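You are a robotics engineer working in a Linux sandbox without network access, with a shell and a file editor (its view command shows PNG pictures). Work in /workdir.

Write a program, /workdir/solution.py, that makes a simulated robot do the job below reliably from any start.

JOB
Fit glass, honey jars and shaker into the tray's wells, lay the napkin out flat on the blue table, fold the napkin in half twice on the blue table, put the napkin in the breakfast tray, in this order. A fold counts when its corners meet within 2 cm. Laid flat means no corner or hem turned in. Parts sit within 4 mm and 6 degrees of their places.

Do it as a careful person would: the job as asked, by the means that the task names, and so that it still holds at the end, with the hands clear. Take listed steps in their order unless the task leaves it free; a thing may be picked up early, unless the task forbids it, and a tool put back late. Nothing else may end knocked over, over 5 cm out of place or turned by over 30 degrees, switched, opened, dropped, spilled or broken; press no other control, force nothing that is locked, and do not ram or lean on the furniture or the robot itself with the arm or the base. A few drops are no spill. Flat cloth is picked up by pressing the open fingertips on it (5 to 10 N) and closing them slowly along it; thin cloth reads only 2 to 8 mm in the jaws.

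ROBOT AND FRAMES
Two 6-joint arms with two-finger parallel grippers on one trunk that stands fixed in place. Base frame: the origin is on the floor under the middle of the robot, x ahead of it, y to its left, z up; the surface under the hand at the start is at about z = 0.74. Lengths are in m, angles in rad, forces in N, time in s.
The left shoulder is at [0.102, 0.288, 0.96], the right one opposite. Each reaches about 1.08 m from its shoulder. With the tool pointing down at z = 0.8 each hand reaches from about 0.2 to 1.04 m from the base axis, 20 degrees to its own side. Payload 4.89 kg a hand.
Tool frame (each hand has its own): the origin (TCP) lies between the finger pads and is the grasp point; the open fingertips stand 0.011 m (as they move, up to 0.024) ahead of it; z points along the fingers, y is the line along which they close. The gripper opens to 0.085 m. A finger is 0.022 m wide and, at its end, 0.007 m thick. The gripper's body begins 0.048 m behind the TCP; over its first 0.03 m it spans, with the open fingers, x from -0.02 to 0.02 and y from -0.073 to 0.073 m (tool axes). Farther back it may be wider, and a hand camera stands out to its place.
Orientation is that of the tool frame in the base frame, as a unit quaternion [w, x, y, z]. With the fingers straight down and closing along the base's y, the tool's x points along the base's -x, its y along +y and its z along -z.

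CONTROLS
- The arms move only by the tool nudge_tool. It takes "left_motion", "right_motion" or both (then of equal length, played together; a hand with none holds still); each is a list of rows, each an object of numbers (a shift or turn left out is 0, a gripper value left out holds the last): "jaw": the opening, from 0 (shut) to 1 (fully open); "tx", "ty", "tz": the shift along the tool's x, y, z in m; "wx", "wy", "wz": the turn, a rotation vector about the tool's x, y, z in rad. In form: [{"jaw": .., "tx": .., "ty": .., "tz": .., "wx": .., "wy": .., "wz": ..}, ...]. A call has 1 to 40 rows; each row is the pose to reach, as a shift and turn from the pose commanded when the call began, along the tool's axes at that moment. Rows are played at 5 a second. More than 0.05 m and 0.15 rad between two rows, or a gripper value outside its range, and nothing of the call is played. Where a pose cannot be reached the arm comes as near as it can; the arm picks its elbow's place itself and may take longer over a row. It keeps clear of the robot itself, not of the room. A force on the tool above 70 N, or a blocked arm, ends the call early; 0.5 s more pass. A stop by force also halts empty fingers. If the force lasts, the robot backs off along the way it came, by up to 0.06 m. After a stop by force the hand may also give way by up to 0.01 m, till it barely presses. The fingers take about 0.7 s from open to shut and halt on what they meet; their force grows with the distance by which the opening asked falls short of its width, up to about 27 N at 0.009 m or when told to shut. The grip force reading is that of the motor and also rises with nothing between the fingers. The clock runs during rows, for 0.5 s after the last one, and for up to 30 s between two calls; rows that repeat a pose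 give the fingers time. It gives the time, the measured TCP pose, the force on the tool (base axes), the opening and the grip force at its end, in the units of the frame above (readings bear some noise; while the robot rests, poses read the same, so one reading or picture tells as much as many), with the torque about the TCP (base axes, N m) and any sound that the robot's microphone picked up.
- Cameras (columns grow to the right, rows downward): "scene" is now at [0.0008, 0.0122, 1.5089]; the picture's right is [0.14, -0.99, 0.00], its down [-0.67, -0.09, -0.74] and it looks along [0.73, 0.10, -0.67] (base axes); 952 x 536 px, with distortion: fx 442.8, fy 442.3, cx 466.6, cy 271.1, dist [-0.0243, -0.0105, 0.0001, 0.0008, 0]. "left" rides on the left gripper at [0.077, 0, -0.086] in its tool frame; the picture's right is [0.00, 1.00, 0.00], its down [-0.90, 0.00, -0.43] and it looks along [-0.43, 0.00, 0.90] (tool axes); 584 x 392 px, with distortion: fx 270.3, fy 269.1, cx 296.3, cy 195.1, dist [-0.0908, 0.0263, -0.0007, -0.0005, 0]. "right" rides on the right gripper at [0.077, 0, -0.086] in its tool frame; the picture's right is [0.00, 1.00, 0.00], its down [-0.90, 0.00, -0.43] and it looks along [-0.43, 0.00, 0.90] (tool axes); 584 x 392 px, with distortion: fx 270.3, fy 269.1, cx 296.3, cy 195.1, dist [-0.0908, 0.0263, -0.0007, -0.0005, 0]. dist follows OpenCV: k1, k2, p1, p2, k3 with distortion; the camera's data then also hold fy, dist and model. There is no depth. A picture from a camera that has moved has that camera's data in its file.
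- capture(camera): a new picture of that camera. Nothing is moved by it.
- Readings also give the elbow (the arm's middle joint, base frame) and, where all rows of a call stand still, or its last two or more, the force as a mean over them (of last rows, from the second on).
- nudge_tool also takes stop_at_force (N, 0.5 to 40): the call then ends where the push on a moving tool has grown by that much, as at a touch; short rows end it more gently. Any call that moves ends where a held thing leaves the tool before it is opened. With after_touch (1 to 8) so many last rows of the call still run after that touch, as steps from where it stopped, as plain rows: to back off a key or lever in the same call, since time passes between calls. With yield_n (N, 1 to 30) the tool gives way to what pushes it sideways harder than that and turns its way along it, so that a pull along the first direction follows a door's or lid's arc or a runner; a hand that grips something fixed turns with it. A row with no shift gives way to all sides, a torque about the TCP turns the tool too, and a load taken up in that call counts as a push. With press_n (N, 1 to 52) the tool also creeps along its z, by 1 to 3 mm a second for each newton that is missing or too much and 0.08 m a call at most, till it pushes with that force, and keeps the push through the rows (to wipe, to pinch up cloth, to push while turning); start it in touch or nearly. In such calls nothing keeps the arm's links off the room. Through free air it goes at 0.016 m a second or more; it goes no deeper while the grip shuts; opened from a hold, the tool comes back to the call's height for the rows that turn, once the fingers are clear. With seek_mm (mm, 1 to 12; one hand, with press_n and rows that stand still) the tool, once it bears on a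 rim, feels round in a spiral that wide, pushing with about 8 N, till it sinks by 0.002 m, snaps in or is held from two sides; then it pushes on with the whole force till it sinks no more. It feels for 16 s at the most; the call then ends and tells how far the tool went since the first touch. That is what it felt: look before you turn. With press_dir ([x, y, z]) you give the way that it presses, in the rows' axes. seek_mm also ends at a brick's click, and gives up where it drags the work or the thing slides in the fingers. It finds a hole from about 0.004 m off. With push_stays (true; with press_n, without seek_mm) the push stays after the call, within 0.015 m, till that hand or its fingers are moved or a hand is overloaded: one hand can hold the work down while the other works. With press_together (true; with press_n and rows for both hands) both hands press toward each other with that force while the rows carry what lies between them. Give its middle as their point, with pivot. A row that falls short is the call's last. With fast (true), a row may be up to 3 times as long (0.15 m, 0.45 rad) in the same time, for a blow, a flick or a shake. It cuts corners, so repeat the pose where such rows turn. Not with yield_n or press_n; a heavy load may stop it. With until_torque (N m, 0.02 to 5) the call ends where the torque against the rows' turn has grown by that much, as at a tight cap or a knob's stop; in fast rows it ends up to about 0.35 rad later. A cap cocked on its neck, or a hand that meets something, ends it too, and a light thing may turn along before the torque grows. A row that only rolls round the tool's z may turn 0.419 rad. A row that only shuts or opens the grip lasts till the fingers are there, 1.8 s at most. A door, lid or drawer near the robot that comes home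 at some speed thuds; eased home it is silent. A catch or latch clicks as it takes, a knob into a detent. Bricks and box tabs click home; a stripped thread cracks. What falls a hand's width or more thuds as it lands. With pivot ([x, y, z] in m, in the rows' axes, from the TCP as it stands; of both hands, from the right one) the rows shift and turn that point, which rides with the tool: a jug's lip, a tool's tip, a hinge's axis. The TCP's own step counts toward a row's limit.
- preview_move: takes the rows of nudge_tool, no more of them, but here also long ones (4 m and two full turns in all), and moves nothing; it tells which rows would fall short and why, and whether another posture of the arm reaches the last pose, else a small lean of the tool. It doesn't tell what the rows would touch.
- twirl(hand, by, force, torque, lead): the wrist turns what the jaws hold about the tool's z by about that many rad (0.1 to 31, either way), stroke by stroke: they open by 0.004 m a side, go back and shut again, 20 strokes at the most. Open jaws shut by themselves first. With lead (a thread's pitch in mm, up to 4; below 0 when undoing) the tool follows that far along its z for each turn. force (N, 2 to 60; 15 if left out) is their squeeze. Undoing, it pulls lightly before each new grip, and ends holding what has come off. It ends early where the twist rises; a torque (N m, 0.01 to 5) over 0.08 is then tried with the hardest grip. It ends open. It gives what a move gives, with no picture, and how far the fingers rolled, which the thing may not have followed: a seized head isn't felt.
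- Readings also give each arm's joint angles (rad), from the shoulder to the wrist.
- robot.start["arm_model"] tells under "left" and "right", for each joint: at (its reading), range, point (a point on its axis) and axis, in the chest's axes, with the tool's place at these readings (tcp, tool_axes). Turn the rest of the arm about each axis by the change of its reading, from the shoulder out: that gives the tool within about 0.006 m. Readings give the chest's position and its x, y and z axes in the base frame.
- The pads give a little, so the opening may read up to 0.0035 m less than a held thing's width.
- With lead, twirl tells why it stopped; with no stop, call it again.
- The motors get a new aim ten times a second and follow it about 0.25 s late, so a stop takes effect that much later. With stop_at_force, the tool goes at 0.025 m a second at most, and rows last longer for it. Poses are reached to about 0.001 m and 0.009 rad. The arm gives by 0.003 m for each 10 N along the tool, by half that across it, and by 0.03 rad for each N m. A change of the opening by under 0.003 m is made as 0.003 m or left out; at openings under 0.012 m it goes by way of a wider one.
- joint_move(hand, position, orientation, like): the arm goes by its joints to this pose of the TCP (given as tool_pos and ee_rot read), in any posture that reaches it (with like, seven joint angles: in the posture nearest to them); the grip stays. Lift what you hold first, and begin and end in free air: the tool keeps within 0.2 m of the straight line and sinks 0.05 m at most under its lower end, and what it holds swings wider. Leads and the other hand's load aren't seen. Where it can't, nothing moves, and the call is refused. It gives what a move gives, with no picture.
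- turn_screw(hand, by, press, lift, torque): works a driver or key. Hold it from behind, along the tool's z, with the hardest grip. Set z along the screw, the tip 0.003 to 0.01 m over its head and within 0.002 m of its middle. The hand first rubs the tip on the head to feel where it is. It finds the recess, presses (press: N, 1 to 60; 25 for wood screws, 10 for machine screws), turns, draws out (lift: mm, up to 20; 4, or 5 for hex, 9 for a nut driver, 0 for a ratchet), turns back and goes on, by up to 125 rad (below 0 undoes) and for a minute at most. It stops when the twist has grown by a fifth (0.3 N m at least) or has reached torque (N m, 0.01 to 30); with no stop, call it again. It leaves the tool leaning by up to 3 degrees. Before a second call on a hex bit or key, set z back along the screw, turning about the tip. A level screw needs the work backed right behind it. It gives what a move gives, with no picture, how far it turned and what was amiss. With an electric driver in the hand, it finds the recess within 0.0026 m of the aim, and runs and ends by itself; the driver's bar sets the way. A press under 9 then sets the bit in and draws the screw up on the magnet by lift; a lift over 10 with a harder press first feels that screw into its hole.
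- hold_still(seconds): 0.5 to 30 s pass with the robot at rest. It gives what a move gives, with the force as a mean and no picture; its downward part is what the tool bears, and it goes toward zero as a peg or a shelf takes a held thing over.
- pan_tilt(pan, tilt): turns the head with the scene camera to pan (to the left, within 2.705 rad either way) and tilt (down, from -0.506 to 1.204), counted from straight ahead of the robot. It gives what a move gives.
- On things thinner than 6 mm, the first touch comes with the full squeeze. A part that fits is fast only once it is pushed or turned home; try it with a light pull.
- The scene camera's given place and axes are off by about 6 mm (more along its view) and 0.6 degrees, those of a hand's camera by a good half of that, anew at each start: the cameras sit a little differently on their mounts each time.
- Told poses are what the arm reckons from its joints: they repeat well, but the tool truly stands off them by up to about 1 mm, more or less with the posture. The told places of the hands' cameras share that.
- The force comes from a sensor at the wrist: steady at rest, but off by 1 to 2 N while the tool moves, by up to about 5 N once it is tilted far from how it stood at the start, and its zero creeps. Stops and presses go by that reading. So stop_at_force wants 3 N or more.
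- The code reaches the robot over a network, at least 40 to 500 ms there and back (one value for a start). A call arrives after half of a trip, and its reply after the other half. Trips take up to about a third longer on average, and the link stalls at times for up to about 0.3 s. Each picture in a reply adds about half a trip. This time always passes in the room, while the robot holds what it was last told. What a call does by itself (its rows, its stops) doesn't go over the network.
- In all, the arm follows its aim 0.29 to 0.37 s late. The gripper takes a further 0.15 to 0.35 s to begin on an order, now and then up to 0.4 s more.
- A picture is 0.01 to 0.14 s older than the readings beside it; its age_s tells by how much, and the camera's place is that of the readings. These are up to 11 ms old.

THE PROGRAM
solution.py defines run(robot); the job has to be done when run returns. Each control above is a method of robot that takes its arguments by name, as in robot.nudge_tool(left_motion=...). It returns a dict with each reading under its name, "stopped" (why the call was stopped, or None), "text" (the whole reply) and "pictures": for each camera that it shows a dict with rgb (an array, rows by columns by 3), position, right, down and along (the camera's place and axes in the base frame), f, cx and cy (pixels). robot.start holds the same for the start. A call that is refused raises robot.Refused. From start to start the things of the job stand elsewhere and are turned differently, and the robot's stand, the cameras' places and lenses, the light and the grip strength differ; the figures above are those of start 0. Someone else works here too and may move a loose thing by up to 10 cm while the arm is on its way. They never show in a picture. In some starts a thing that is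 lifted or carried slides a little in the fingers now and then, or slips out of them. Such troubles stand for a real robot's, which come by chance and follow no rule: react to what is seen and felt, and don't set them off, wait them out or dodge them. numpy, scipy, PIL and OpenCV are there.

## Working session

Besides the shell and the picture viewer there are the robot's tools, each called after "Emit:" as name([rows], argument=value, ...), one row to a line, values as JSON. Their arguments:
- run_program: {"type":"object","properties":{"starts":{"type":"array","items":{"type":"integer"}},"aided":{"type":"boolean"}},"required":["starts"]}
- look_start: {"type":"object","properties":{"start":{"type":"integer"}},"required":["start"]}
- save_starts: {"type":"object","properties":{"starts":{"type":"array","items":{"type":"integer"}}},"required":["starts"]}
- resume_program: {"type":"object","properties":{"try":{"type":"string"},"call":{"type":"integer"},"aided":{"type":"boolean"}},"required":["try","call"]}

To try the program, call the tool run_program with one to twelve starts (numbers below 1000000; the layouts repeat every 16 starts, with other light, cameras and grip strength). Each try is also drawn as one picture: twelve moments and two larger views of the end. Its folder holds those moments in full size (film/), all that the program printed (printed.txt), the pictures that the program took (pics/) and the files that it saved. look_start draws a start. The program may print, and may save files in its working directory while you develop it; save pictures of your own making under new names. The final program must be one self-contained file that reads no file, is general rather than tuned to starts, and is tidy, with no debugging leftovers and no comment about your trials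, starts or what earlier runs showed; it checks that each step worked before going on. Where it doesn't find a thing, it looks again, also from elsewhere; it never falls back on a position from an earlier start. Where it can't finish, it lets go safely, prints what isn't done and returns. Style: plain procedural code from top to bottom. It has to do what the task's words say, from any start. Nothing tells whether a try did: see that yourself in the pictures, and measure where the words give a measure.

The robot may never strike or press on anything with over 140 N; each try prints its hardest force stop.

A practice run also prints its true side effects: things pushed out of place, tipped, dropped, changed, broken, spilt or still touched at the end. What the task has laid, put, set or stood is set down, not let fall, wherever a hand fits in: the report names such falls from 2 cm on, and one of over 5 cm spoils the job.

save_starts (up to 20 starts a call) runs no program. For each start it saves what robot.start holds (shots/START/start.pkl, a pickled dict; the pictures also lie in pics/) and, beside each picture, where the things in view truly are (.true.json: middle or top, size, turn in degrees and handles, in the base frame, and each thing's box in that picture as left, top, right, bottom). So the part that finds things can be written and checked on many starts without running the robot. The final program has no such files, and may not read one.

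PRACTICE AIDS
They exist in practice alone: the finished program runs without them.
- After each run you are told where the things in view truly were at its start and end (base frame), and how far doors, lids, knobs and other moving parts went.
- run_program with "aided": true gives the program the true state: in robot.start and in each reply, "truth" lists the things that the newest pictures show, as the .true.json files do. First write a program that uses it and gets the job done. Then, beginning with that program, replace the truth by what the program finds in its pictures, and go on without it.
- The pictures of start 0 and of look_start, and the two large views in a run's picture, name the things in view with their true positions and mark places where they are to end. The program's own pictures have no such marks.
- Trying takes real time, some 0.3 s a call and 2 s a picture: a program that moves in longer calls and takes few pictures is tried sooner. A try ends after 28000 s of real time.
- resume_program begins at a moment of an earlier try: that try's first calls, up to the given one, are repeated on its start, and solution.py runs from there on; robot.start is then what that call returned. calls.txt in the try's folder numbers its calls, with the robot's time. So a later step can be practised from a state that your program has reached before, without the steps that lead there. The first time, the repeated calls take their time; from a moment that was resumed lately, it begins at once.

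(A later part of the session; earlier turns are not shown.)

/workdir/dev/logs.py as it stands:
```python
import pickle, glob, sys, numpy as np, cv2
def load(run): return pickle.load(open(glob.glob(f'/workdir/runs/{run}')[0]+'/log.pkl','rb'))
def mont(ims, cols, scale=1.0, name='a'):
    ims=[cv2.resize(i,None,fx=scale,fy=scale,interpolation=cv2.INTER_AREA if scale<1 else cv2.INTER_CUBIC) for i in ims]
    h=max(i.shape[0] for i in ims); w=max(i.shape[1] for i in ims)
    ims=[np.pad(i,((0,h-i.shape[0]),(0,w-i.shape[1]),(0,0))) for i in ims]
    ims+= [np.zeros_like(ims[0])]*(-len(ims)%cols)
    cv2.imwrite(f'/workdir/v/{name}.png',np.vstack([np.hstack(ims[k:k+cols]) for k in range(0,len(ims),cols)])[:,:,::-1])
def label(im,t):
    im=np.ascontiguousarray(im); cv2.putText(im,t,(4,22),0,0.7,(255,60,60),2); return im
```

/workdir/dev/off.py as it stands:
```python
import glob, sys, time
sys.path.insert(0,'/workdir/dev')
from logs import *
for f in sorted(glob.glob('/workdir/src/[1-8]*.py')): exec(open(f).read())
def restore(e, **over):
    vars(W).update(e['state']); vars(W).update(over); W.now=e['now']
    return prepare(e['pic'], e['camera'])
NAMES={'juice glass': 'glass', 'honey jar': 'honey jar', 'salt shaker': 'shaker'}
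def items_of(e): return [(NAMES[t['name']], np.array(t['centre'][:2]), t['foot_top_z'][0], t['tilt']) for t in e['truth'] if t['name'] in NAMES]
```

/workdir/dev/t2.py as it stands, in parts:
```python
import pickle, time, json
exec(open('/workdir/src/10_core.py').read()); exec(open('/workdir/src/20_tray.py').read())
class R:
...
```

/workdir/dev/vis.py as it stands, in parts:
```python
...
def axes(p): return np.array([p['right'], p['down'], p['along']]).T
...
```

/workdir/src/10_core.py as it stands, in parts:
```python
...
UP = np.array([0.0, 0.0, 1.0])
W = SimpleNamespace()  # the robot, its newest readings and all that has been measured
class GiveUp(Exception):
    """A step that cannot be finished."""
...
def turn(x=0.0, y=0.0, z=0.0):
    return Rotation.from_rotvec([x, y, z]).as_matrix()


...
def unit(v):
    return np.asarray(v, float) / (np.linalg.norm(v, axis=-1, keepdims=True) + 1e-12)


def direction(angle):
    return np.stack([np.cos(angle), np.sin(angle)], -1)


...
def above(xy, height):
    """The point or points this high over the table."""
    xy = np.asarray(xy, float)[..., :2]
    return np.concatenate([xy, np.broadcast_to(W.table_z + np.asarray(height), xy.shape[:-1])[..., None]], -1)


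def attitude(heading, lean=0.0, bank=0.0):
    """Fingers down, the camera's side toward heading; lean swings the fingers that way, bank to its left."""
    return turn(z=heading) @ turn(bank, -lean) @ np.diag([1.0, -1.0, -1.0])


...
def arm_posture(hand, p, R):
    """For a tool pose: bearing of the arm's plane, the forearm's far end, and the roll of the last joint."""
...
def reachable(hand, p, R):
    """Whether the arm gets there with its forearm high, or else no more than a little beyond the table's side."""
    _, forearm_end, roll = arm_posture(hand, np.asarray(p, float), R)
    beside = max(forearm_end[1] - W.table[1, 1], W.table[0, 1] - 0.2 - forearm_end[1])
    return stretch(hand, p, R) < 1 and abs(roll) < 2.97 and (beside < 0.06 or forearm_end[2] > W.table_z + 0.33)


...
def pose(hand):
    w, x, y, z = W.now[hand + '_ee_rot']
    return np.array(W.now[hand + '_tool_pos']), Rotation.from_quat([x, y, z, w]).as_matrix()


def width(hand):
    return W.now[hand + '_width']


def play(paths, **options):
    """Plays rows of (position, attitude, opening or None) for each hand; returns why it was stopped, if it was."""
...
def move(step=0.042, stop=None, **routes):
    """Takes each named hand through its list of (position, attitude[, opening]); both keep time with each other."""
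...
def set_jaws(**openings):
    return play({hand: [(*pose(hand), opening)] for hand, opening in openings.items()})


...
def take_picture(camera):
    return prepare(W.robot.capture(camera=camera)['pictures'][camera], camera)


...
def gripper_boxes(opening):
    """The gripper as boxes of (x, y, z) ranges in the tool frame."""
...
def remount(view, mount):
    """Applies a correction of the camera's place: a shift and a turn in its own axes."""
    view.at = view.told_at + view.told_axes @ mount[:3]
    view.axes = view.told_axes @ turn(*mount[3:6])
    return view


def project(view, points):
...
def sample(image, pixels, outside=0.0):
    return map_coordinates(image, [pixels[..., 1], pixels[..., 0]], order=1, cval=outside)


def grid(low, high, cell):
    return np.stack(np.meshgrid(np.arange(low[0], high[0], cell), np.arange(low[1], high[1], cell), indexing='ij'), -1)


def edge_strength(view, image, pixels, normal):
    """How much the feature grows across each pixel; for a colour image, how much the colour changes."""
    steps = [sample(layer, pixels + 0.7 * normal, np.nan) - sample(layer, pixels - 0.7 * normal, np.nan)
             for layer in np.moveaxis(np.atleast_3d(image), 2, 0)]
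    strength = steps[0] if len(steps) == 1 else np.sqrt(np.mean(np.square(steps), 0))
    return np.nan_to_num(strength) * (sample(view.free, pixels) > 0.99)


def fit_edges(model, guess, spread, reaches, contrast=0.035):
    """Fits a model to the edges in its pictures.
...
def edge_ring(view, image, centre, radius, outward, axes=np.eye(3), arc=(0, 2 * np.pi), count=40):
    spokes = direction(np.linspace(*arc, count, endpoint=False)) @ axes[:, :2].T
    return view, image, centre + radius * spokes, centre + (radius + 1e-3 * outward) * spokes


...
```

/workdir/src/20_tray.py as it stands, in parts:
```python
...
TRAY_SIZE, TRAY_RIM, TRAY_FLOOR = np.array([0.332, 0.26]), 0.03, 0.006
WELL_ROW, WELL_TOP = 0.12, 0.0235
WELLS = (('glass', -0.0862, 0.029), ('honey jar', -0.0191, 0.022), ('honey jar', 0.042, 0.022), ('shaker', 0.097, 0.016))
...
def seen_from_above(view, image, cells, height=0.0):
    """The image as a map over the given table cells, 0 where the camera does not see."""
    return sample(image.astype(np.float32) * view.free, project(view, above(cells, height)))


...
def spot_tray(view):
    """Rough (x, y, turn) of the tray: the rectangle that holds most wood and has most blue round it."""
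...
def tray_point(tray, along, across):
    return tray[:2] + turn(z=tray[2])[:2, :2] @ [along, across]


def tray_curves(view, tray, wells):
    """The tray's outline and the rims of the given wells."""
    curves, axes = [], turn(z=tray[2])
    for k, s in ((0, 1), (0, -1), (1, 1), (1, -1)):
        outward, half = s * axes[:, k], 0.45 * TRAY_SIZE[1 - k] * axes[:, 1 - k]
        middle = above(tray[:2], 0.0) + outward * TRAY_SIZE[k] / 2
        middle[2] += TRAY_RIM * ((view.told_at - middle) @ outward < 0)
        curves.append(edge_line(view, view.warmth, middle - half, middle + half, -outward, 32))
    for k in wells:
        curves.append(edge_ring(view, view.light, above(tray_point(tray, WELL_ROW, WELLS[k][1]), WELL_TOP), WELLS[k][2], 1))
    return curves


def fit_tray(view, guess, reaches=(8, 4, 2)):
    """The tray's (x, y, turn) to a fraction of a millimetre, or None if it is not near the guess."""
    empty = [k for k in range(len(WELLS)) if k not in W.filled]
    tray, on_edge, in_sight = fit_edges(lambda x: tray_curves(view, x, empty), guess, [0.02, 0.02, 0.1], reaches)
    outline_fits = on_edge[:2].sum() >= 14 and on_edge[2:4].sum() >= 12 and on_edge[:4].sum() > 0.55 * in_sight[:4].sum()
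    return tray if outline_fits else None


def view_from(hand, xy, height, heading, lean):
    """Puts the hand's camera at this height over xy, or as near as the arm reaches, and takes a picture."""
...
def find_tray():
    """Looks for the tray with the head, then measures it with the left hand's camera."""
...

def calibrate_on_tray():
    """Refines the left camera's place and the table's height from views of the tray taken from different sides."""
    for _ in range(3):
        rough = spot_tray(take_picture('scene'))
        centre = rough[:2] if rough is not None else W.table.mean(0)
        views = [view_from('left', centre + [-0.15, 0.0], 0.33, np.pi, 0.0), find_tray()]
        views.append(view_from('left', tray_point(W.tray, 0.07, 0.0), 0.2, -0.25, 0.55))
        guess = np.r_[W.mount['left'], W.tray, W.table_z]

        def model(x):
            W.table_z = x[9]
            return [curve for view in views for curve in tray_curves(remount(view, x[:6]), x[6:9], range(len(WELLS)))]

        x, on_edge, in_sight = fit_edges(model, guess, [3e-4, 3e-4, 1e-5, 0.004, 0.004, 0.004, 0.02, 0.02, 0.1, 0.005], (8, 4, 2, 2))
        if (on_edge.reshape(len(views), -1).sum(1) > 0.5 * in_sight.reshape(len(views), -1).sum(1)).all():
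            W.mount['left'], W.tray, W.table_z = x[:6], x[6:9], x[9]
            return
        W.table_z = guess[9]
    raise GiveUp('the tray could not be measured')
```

View /workdir/v/a.png

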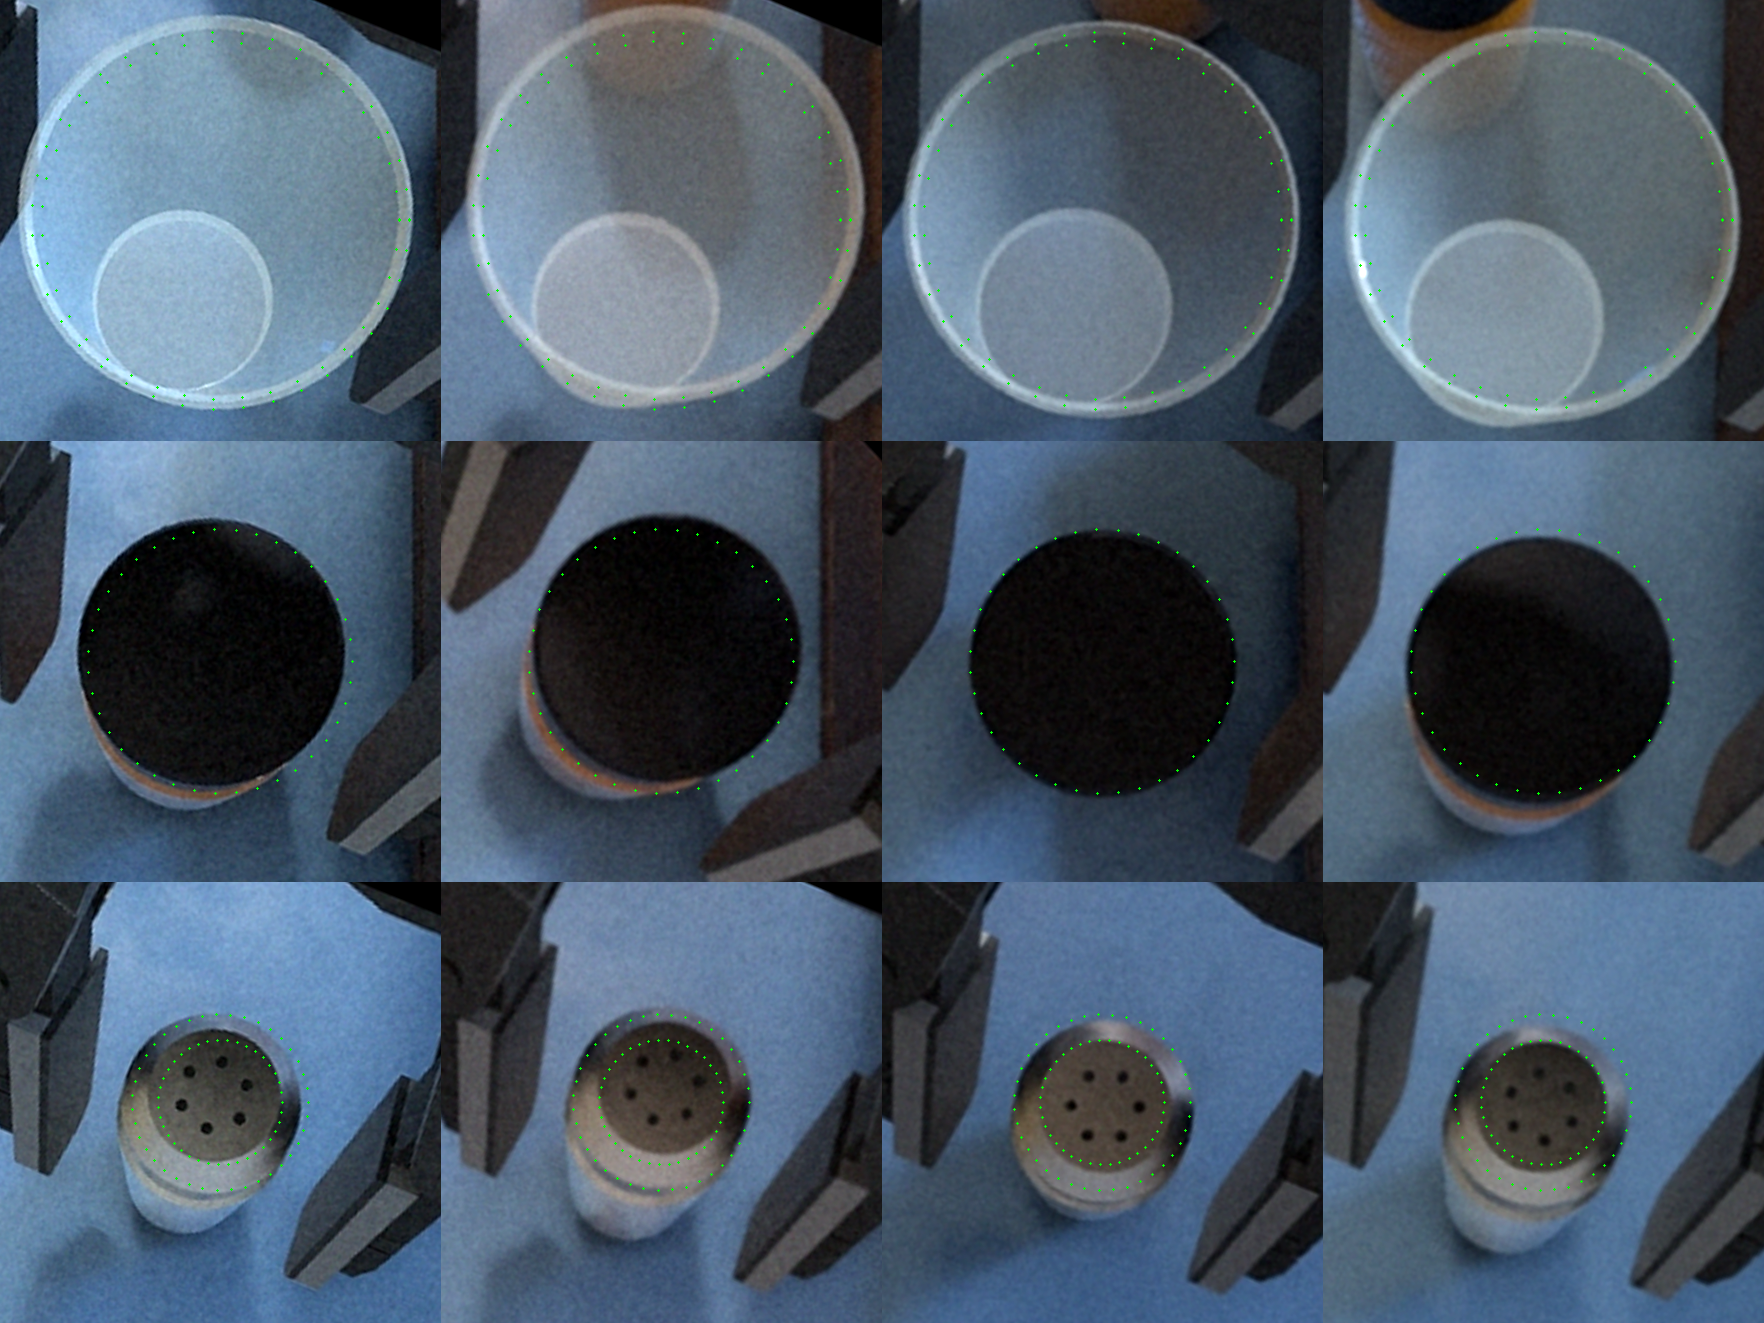

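```bash
cd /workdir; python3 - <<'E'
s=open('src/20_tray.py').read()
a=s.index('def calibrate_on_tray')
s=s[:a]+'''def calibrate_on_tray():
    """Finds the left camera's tilt on its mount, and the table's height, from views of the tray from different sides."""
    pads = np.array([0.0, 0.028, 0.095])

    def mount(tilt):
        return np.r_[W.mount['left'][:3] + pads - turn(*tilt) @ pads, tilt]

    def model(x):
        W.table_z = x[6]
        return [curve for view in views for curve in tray_curves(remount(view, mount(x[:3])), x[3:6], range(len(WELLS)))]

    for _ in range(3):
        rough = spot_tray(take_picture('scene'))
        centre = rough[:2] if rough is not None else W.table.mean(0)
        views = [view_from('left', centre + [-0.15, 0.0], 0.33, np.pi, 0.0), find_tray()]
        views.append(view_from('left', tray_point(W.tray, 0.07, 0.0), 0.2, -0.2, 0.55))
        guess = np.r_[0, 0, 0, W.tray, W.table_z]
        x, on_edge, in_sight = fit_edges(model, guess, [0.004] * 3 + [0.02, 0.02, 0.1, 0.005], (8, 4, 2, 2))
        if (on_edge.reshape(len(views), -1).sum(1) > 0.5 * in_sight.reshape(len(views), -1).sum(1)).all():
            W.mount['left'], W.tray, W.table_z = mount(x[:3]), x[3:6], x[6]
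            return
        W.table_z = guess[6]
    raise GiveUp('the tray could not be measured')
'''
s=s.replace("""    outline_fits = on_edge[:2].sum() >= 14 and on_edge[2:4].sum() >= 12 and on_edge[:4].sum() > 0.55 * in_sight[:4].sum()
    return tray if outline_fits else None
""","""    fits = on_edge[:2].sum() >= 12 and on_edge[2:].sum() >= 25 and on_edge.sum() > 0.5 * in_sight.sum()
    return tray if fits else None
""")
s=s.replace('''def tray_curves(''','''def in_tray_axes(xy):
    return (xy[..., :2] - W.tray[:2]) @ turn(z=W.tray[2])[:2, :2]


def tray_curves(''')
open('src/20_tray.py','w').write(s)
E
cat > src/30_items.py <<'E'


# ---------------------------------------------------------------- glass, jars and shaker

# radius, height, and the height at which the thing is held
SHAPE = {'glass': (0.029, 0.085, 0.068), 'honey jar': (0.021, 0.06, 0.053), 'shaker': (0.015, 0.067, 0.055)}
# round edges seen from above: radius, upper and lower height, feature, and 1 where it grows outward
RINGS = {'glass': ((0.0293, 0.085, 0.085, 'pallor', -1), (0.0278, 0.085, 0.085, 'pallor', 1)),
         'honey jar': ((0.0199, 0.06, 0.05, 'light', 1),),
         'shaker': ((0.0094, 0.067, 0.067, 'colour', 1), (0.0142, 0.0615, 0.057, 'colour', 1))}


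def well_place(k):
    return tray_point(W.tray, WELL_ROW, WELLS[k][1])


def likeness(view, kind, cells):
    """For each table cell, how much the picture looks like this kind of thing standing there."""
    radius, height, _ = SHAPE[kind]
    spokes = direction(np.arange(12) * np.pi / 6)
    facing = unit(view.at[:2] - cells) @ spokes.T

    def ring(image, r, heights):
        pixels = project(view, above(cells[:, None] + r * spokes, heights))
        return np.where(sample(view.free, pixels) > 0.99, sample(image, pixels), np.nan)

    def share(values, part, unseen):
        return np.quantile(np.nan_to_num(values, nan=unseen), part, axis=1)

    if kind == 'honey jar':
        lid = np.c_[ring(view.light, 0.006, height), ring(view.light, 0.015, height)]
        round_it = ring(view.light, radius + 0.005, height - 0.016 * (facing > 0))
        return share(round_it, 0.35, 0) - share(lid, 0.8, 9) - 3 * abs(share(ring(view.warmth, 0.01, height), 0.5, 9))
    inside = np.concatenate([ring(view.pallor, 0.7 * radius, part * height) for part in (0.3, 0.6, 0.9)], 1)
    round_it = ring(view.pallor, radius + 0.005, height * np.clip(0.5 - 2 * facing, 0, 1))
    tint = np.maximum(abs(share(ring(view.warmth, 0.5 * radius, 0.7 * height), 0.5, 9)) - (0.3 if kind == 'glass' else 0.12), 0)
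    return share(inside, 0.25, 0) - share(round_it, 0.65, 9) - 4 * tint


def ring_curves(view, kind, foot, axes):
    curves = []
    for radius, upper, lower, feature, outward in RINGS[kind]:
        curve = edge_ring(view, getattr(view, feature), foot + upper * axes[:, 2], radius, outward, axes)
        shows_side = ((view.at - curve[2]) * (curve[2] - foot - upper * axes[:, 2])).sum(1) > 0
        drop = shows_side[:, None] * (upper - lower) * axes[:, 2]
        curves.append((*curve[:2], curve[2] - drop, curve[3] - drop))
    return curves


def fit_thing(view, kind, foot, sideways, heights=(0.0,), axes=np.eye(3)):
    """The foot of a thing from the rings of its top, searched round a guess; None if they are not there."""
    shifts = np.arange(-sideways, sideways + 1e-6, 0.001)
    shifts = np.stack(np.meshgrid(shifts, shifts, heights), -1).reshape(-1, 1, 3) @ axes.T
    response = 0
    for _, image, points, shifted in ring_curves(view, kind, foot, axes):
        pixels = project(view, points + shifts)
        response += np.clip(edge_strength(view, image, pixels, unit(project(view, shifted + shifts) - pixels)), -0.1, 0.2).mean(1)
    guess = foot + shifts[response.argmax(), 0]
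    foot, on_edge, in_sight = fit_edges(lambda x: ring_curves(view, kind, x, axes), guess,
                                        [0.003, 0.003, 0.005 if len(heights) > 1 else 1e-5], (3, 2), 0.025)
    return foot if on_edge.sum() > max(0.6 * in_sight.sum(), 14 * len(on_edge)) else None


def spot_things(view, kinds):
    """Up to one standing thing for each of the kinds, as (kind, foot); those in the wells are left out."""
    cells = grid(*W.table, 0.005).reshape(-1, 2)
    cells = cells[sample(view.free, project(view, above(cells, 0.06))) > 0]
    for k in W.filled:
        cells = cells[np.linalg.norm(cells - well_place(k), axis=1) > 0.035]
    found = []
    for kind in sorted(set(kinds)):
        score = likeness(view, kind, cells)
        for _ in range(kinds.count(kind) + 3):
            for other, foot in found:
                score[np.linalg.norm(cells - foot[:2], axis=1) < SHAPE[kind][0] + SHAPE[other][0] - 0.004] = -1
            if score.max() < 0.12 or [k for k, _ in found].count(kind) == kinds.count(kind):
                break
            xy = cells[score.argmax()]
            score[np.linalg.norm(cells - xy, axis=1) < 0.02] = -1
            foot = fit_thing(view, kind, above(xy, TRAY_FLOOR * (abs(in_tray_axes(xy)) < TRAY_SIZE / 2).all()), 0.008)
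            if foot is not None:
                found.append((kind, foot))
    return found


def survey(kind):
    """Looks for the things that are still out of their wells, from further places as long as some are missing."""
    kinds = [WELLS[k][0] for k in range(len(WELLS)) if k not in W.filled]
    front, beside = W.table[0, 0], tray_point(W.tray, 0.0, -0.26)[1]
    W.loose = []
    for spot in ((front + 0.15, beside), (front + 0.24, beside - 0.08), (front + 0.06, beside + 0.02), (front + 0.17, beside + 0.2)):
        view = view_from('left', spot, 0.33, -0.4, 0.65)
        W.tray = next(tray for tray in (fit_tray(view, W.tray), W.tray) if tray is not None)
        for new, foot in spot_things(view, kinds):
            if all(np.linalg.norm(foot[:2] - known[:2]) > 0.025 for _, known in W.loose):
                W.loose.append((new, foot))
        if len(W.loose) >= len(kinds):
            break
    return min((foot for found, foot in W.loose if found == kind), default=None, key=lambda foot: np.linalg.norm(foot[:2] - W.tray[:2]))


def standing_things(but):
    """What stands on the table or in a well, apart from the thing at that place, as (xy, radius, top)."""
    things = [(foot[:2], *SHAPE[kind][:2]) for kind, foot in W.loose if np.linalg.norm(foot[:2] - but[:2]) > 0.025]
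    return things + [(well_place(k), SHAPE[WELLS[k][0]][0], SHAPE[WELLS[k][0]][1] + TRAY_FLOOR) for k in W.filled]


def best_heading(p, lean, opening, things, way_round):
    """The heading of the left hand at p, on one side of its arm, that leaves the fingers most room, and that room."""
    body = np.concatenate([np.array(np.meshgrid(*[np.linspace(*span, 5) for span in box])).reshape(3, -1).T
                           for box in gripper_boxes(opening)])
    options = []
    for heading in np.arange(-2.0, 2.0, 0.1):
        R = attitude(heading, lean)
        aside = way_round * (heading - arm_posture('left', p, R)[0])
        if aside > 0.2 and reachable('left', p, R) and reachable('left', p + 0.05 * UP, R):
            points = body @ R.T + p
            room = min([np.maximum(np.linalg.norm(points[:, :2] - xy, axis=1) - radius, points[:, 2] - W.table_z - top).min()
                        for xy, radius, top in things] + [0.011])
            options.append((room - 0.002 * aside, heading))
    return max(options, default=(-1.0, 0.0))


def plan_grip(kind, foot, well):
    """One lean of the hand for both ends of the way, and its headings at the thing and at the well."""
    radius, _, held_at = SHAPE[kind]
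    plans = []
    for way_round in (-1, 1):
        for lean in (0.4, 0.47, 0.55, 0.65, 0.75):
            room_here, here = best_heading(foot + held_at * UP, lean, 2 * radius + 0.018, standing_things(foot), way_round)
            room_there, there = best_heading(above(well_place(well), held_at + TRAY_FLOOR), lean, 2 * radius + 0.005,
                                             standing_things(foot), way_round)
            plans.append((min(room_here, room_there) - 0.006 * lean, lean, here, there))
    if max(plans)[0] < -0.5:
        raise GiveUp(f'the {kind} or its well is out of reach')
    return max(plans)[1:]


def carrying_way(start, end, radius, things):
    """A turning point and a height for the foot that keep a carried thing clear of the rest, and low if possible."""
    def in_the_way(via):
        way = np.r_[np.linspace(start, via, 30), np.linspace(via, end, 30)]
        return [top for xy, r, top in things if np.linalg.norm(way - xy, axis=1).min()
                < min(radius + r + 0.025, *(np.linalg.norm(e - xy) - 0.001 for e in (start, end)))]

    vias = [(start + end) / 2, *(start + grid((-0.18, -0.09), (0.181, 0.27), 0.03).reshape(-1, 2))]
    via = min((via for via in vias if via[0] <= max(start[0], end[0])),
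              key=lambda via: np.linalg.norm(via - start) + np.linalg.norm(end - via) + 10 * max(in_the_way(via), default=0.0))
    return via, max(in_the_way(via) + [TRAY_RIM]) + 0.018


def holds(kind):
    return abs(width('left') - 2 * SHAPE[kind][0] + 0.001) < 0.005


def grasp_thing(kind, foot, R):
    """Takes hold of a standing thing; returns its foot and axes in the tool frame, or None if it is no longer there."""
    radius, _, held_at = SHAPE[kind]
    move(left=(above(foot, 0.135), R, 2 * radius + 0.018))
    foot = fit_thing(take_picture('left'), kind, foot, 0.012)
    if foot is None or move(left=(foot + (held_at + 0.04) * UP, R)) or move(left=(foot + held_at * UP, R), stop=6):
        return None
    foot = fit_thing(take_picture('left'), kind, foot, 0.006)
    if foot is None:
        return None
    if np.linalg.norm(foot[:2] - pose('left')[0][:2]) > 0.0015:
        move(left=(foot + held_at * UP, R))
    set_jaws(left=0.0)
    p, R = pose('left')
    return (R.T @ (foot - p) * [1, 0, 1], R.T) if holds(kind) else None


def foot_in_hand(grip):
    return pose('left')[0] + pose('left')[1] @ grip[0]


def look_in_hand(view, kind, grip):
    """The grip as the camera sees it now, since the thing may have slid."""
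    p, R = pose('left')
    foot = fit_thing(view, kind, foot_in_hand(grip), 0.005, np.arange(-0.024, 0.0041, 0.002), R @ grip[1])
    return grip if foot is None else (R.T @ (foot - p), grip[1])


def bring_foot(grip, place, R):
    """Moves the held thing's foot to a place, and takes out what the first move leaves over."""
    for _ in range(2):
        if np.linalg.norm(foot_in_hand(grip) - place) > 0.0005 and move(left=(place - R @ grip[0], R)):
            return False
    return True


def lower_foot(grip, height):
    """Lowers the held thing until it touches; returns the height of its foot."""
    p, R = pose('left')
    move(left=(p + (W.table_z + height - 0.006 - foot_in_hand(grip)[2]) * UP, R), step=0.003, stop=5)
    return foot_in_hand(grip)[2] - W.table_z


def let_go(kind):
    set_jaws(left=max(2 * SHAPE[kind][0], width('left')) + 0.005)
    move(left=(above(pose('left')[0], 0.14), pose('left')[1]))


def insert_thing(kind, well, grip, R, waiting_place, foot_height):
    """Puts the held thing into its well. If it does not go in, it is stood in the open part of the tray."""
    view = take_picture('left')
    tray, grip = fit_tray(view, W.tray), look_in_hand(view, kind, grip)
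    if tray is not None:
        W.tray = tray
        for height in (foot_height, WELL_TOP + 0.006):
            if not bring_foot(grip, above(well_place(well), height), R) or not holds(kind):
                break
            grip = look_in_hand(take_picture('left'), kind, grip)
        else:
            bring_foot(grip, above(well_place(well), WELL_TOP + 0.006), R)
            if lower_foot(grip, TRAY_FLOOR) > TRAY_FLOOR + 0.007 and holds(kind):
                play({'left': [(*pose('left'), None)] * 2}, press_n=8, seek_mm=6, press_dir=list(map(float, -pose('left')[1][2])))
                lower_foot(grip, TRAY_FLOOR)
            if foot_in_hand(grip)[2] - W.table_z < TRAY_FLOOR + 0.007:
                return
    if holds(kind):
        bring_foot(grip, above(foot_in_hand(grip), foot_height), R)
        bring_foot(grip, above(waiting_place, foot_height), R)
        lower_foot(grip, 0.0)


def sits_in_well(view, well):
    kind, place = WELLS[well][0], above(well_place(well), TRAY_FLOOR)
    foot = fit_thing(view, kind, place, 0.006, np.arange(-0.004, 0.021, 0.004))
    return foot is not None and np.linalg.norm(foot[:2] - place[:2]) < 0.004 and abs(foot[2] - place[2]) < 0.009


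def fit_into_well(well):
    kind = WELLS[well][0]
    radius, _, held_at = SHAPE[kind]
    for _ in range(5):
        foot = survey(kind)
        if foot is None:
            continue
        lean, here, there = plan_grip(kind, foot, well)
        move(left=(above(foot, 0.19), attitude(here, lean)))
        grip = grasp_thing(kind, foot, attitude(here, lean))
        if grip is not None:
            waiting_place = tray_point(W.tray, WELL_ROW - 0.075, np.clip(WELLS[well][1], -0.07, 0.07))
            via, height = carrying_way(foot[:2], waiting_place, radius, standing_things(foot))
            low = TRAY_RIM + 0.018
            move(left=[(above(xy, z + held_at), attitude(heading, lean)) for xy, z, heading in
                       ((foot, height, here), (via, height, (here + there) / 2), (waiting_place, height, there), (waiting_place, low, there))])
            if holds(kind):
                insert_thing(kind, well, grip, attitude(there, lean), waiting_place, low)
        let_go(kind)
        if grip is not None and sits_in_well(take_picture('left'), well):
            W.filled.append(well)
            return
        find_tray()
        if sits_in_well(view_from('left', well_place(well) - [0.03, 0.0], 0.22, -0.2, 0.55), well):
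            W.filled.append(well)
            return
    raise GiveUp(f'the {kind} is not in its well')
E
cat > dev/t5.py <<'E'
exec(open('/workdir/dev/off.py').read())
import pickle
cal=pickle.load(open('/workdir/v/cal014.pkl','rb'))
for s in range(4):
    L=load(f'014_start{s}'); x=cal[s]
    for e in L:
        if not e['tag']: continue
        v=restore(e,mount={'left':x[:6]},table_z=x[9]); T=items_of(e); t=time.time()
        if e['tag']=='survey':
            kinds=[WELLS[k][0] for k in range(4) if k not in W.filled]; f=spot_things(v,kinds)
            print(s,'survey',len(f),len(kinds),[(k[:3],round(1000*min(np.linalg.norm(q-p[:2]) for kk,q,_,_ in T if kk==k),1),likeness(v,k,p[None,:2]+grid((-.002,-.002),(.0021,.0021),.002).reshape(-1,2)).max().round(2)) for k,p in f],round(time.time()-t,1))
        else:
            kind=e['tag'].split(' ',1)[1]; k,q,z,_=min((t for t in T if t[0]==kind),key=lambda t:np.linalg.norm(t[1]-v.tool[0][:2]))
            st=e['tag'].split()[0]
            f=fit_thing(v,kind,np.r_[q+[0.004,-0.003],z],0.012) if st in('hover','round') else fit_thing(v,kind,np.r_[q+[0.002,-0.002],z+0.002],0.005,np.arange(-0.024,0.0041,0.002))
            print('   ',e['tag'],None if f is None else (1000*(f-np.r_[q,z])).round(1),round(time.time()-t,1),end='\n' if st=='placed' else '')
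E
python3 dev/t5.py | sed 's/np.float64//g; s/np.float32//g; s/honey //g'
```

```text
0 survey 4 4 [('gla', (0.8), (0.5)), ('hon', (1.9), (0.92)), ('hon', (1.3), (0.64)), ('sha', (1.2), (0.5))] 0.3
    hover glass [-0.8 -0.4 -0. ] 0.0    round glass None 0.0    held glass None 0.0    low glass None 0.0    placed glass [-2.  -1.2 -2. ] 0.0
0 survey 3 3 [('hon', (1.6), (0.95)), ('hon', (1.0), (0.65)), ('sha', (1.0), (0.49))] 0.2
    hover jar [-1.3 -1.2 -0. ] 0.0    round jar [-1.3 -1.4 -0. ] 0.0    held jar [-1.2 -0.1 -2.3] 0.0    low jar [-1.1 -0.5 -1.4] 0.0    placed jar [-0.6  0.2 -2. ] 0.0
0 survey 2 2 [('hon', (1.8), (0.94)), ('sha', (1.3), (0.47))] 0.2
    hover jar [-1.2 -1.  -0. ] 0.0    round jar [-1.5 -1.3 -0. ] 0.0    held jar [-1.9  0.1 -2.1] 0.0    low jar [-1.4  0.2 -2.6] 0.0    placed jar [-0.9 -1.  -1.9] 0.0
0 survey 1 1 [('sha', (1.4), (0.52))] 0.1
    hover shaker None 0.0    round shaker None 0.0    held shaker [ 0.1 -1.4  4.7] 0.1    low shaker [ 0.7 -1.5  4.8] 0.1    placed shaker [ 0.2 -1.9  6.5] 0.0
1 survey 2 4 [('hon', (1.7), (1.07)), ('hon', (2.1), (0.73))] 0.5
    hover glass None 0.0    round glass None 0.0    held glass None 0.0    low glass None 0.0    placed glass None 0.0
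1 survey 2 3 [('hon', (2.2), (1.1)), ('hon', (2.3), (0.72))] 0.2
    hover jar [-1.1  0.2 -0. ] 0.0    round jar [-1.4  0.6 -0. ] 0.0    held jar [-1.9  1.4 -1.3] 0.0    low jar [-1.3  1.4 -0.7] 0.0    placed jar [-1.9  1.6 -4.6] 0.0
1 survey 1 2 [('hon', (1.9), (1.06))] 0.2
    hover jar None 0.0    round jar None 0.0    held jar [-1.   1.1 -2.1] 0.0    low jar [-1.3  0.7 -1.2] 0.0    placed jar [-2.   1.1 -4.8] 0.0
1 survey 0 1 [] 0.1
    hover shaker [-1.8  0.3  0. ] 0.0    round shaker [-2.   0.4  0. ] 0.0    held shaker [-0.6  0.7  3.4] 0.1    low shaker [-1.2  0.6  3.3] 0.1    placed shaker [-1.2 -0.5  5.3] 0.1
2 survey 2 4 [('hon', (1.2), (1.25)), ('hon', (0.7), (0.83))] 0.4
    hover glass [ 0.4  0.1 -0. ] 0.0    round glass [-0.   0.3  0. ] 0.0    held glass None 0.0    low glass None 0.0    placed glass [-0.4  0.7 -0.7] 0.0
2 survey 2 3 [('hon', (0.7), (1.35)), ('hon', (1.1), (0.91))] 0.2
    hover jar [ 0.5  0.6 -0. ] 0.0    round jar [ 0.4  0.1 -0. ] 0.0    held jar [ 0.1  0.7 -0.3] 0.0    low jar [ 0.4  0.2 -0.3] 0.0    placed jar [ 0.6  0.4 -1.1] 0.0
2 survey 1 2 [('hon', (1.0), (1.36))] 0.2
    hover jar [ 0.2  0.  -0. ] 0.0    round jar [-0.1 -0.2 -0. ] 0.0    held jar [ 0.8  0.6 -1.2] 0.0    low jar [-0.2  0.8 -1.4] 0.0    placed jar None 0.0
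2 survey 0 1 [] 0.1
    hover shaker [0.6 0.4 0. ] 0.0    round shaker [0.3 0.5 0. ] 0.0    held shaker [0.9 0.1 4.8] 0.1    low shaker [1.6 0.  5.5] 0.1    placed shaker [ 2.  -0.4 11.8] 0.1
3 survey 2 4 [('hon', (1.5), (1.0)), ('hon', (0.4), (1.05))] 0.5
    hover glass [ 0.9 -0.  -0. ] 0.0    round glass None 0.0    held glass [-1.3  0.7 -0.4] 0.0    low glass [-0.9  0.6 -0.5] 0.0    placed glass None 0.0
3 survey 2 3 [('hon', (0.7), (1.13)), ('hon', (1.0), (0.95))] 0.3
    hover jar [ 1.6 -0.4 -0. ] 0.0    round jar [ 1.2 -0.7 -0. ] 0.0    held jar [ 0.7 -0.6 -1.7] 0.0    low jar [ 1.  -0.7 -1.6] 0.0    placed jar [ 0.6 -0.3 -4.1] 0.0
3 survey 1 2 [('hon', (0.6), (1.13))] 0.3
    hover jar [ 1.5 -0.6 -0. ] 0.0    round jar None 0.0    held jar [ 1.3  0.  -1.3] 0.0    low jar [ 1.2 -0.7 -1.3] 0.0    placed jar [ 1.   0.2 -5.2] 0.0
3 survey 0 1 [] 0.1
    hover shaker None 0.0    round shaker None 0.0    held shaker [ 1.6 -2.1  5.1] 0.1    low shaker [ 1.8 -1.2  5.5] 0.1    placed shaker [ 1.8 -1.6  7.9] 0.1
```

```bash
cd /workdir; cat > dev/t6.py <<'E'
exec(open('/workdir/dev/off.py').read())
import pickle
cal=pickle.load(open('/workdir/v/cal014.pkl','rb')); ims=[]
for s in range(4):
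    L=load(f'014_start{s}'); x=cal[s]
    e=[e for e in L if e['tag']=='survey'][0]; v=restore(e,mount={'left':x[:6]},table_z=x[9])
    for k,q,z,_ in items_of(e):
        if k!='honey jar':
            c=q+grid((-.005,-.005),(.0051,.0051),.0025).reshape(-1,2); l=likeness(v,k,c); allc=grid(*W.table,0.005).reshape(-1,2); la=likeness(v,k,allc); la[np.linalg.norm(allc-q,axis=1)<0.03]=-9
            print(s,k,'true',l.max().round(2),'best other',la.max().round(2),allc[la.argmax()].round(2))
    im=cv2.convertScaleAbs(e['pic']['rgb'],alpha=1.5)[60:260,130:380]; ims.append(cv2.resize(im,None,fx=1.8,fy=1.8,interpolation=cv2.INTER_CUBIC))
    for tag in ('hover glass','round glass','hover shaker'):
        e=[e for e in L if e['tag']==tag][0]; v=restore(e,mount={'left':x[:6]},table_z=x[9]); kind=tag.split()[1]
        k,q,z,_=[t for t in items_of(e) if t[0]==kind][0]
        f,on,tot=fit_edges(lambda x:ring_curves(v,kind,x,np.eye(3)),np.r_[q,z],[.003,.003,1e-5],(3,2),0.025); print('  ',tag,on,tot,(1000*(f-np.r_[q,z])).round(1))
        im=cv2.convertScaleAbs(e['pic']['rgb'],alpha=1.5); im[v.free==0,0]+=40; im=cv2.resize(im[190:390,170:420],None,fx=1.8,fy=1.8,interpolation=cv2.INTER_CUBIC)
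        for c in ring_curves(v,kind,f,np.eye(3)):
            for u in project(v,c[2]): cv2.circle(im,tuple(np.round((u-[170,190]+0.5)*1.8-0.5).astype(int)),1,(0,255,0),-1)
        ims.append(im)
mont(ims,4)
E
python3 dev/t6.py
```

```text
0 glass true 0.51 best other 0.41 [ 0.85 -0.22]
0 shaker true 0.51 best other 0.07 [0.88 0.13]
   hover glass [40 23] [40 40] [-0.8 -0.4 -0. ]
   round glass [17 11] [20 24] [-1.1 -1.  -0. ]
   hover shaker [35 25] [40 40] [-0.6 -1.1  0. ]
1 glass true 0.58 best other 0.24 [ 0.87 -0.23]
1 shaker true 0.49 best other 0.12 [0.87 0.24]
   hover glass [38  6] [40 40] [-1.5  0.9 -0. ]
   round glass [17  6] [23 26] [-1.7  0.4 -0. ]
   hover shaker [19 27] [40 40] [ 1.7 -0.8  0. ]
2 glass true 0.51 best other 0.22 [ 0.84 -0.22]
2 shaker true 0.26 best other 0.36 [0.91 0.23]
   hover glass [40 28] [40 40] [ 0.4  0.1 -0. ]
   round glass [12 21] [24 28] [-0.   0.3  0. ]
   hover shaker [37 25] [40 40] [0.6 0.3 0. ]
3 glass true 0.6 best other 0.23 [ 0.84 -0.23]
3 shaker true 0.41 best other 0.2 [0.88 0.24]
   hover glass [36 26] [40 40] [ 0.9 -0.  -0. ]
   round glass [19 25] [36 40] [0.3 0.2 0. ]
   hover shaker [33 21] [40 40] [ 0.6 -0.2  0. ]
```

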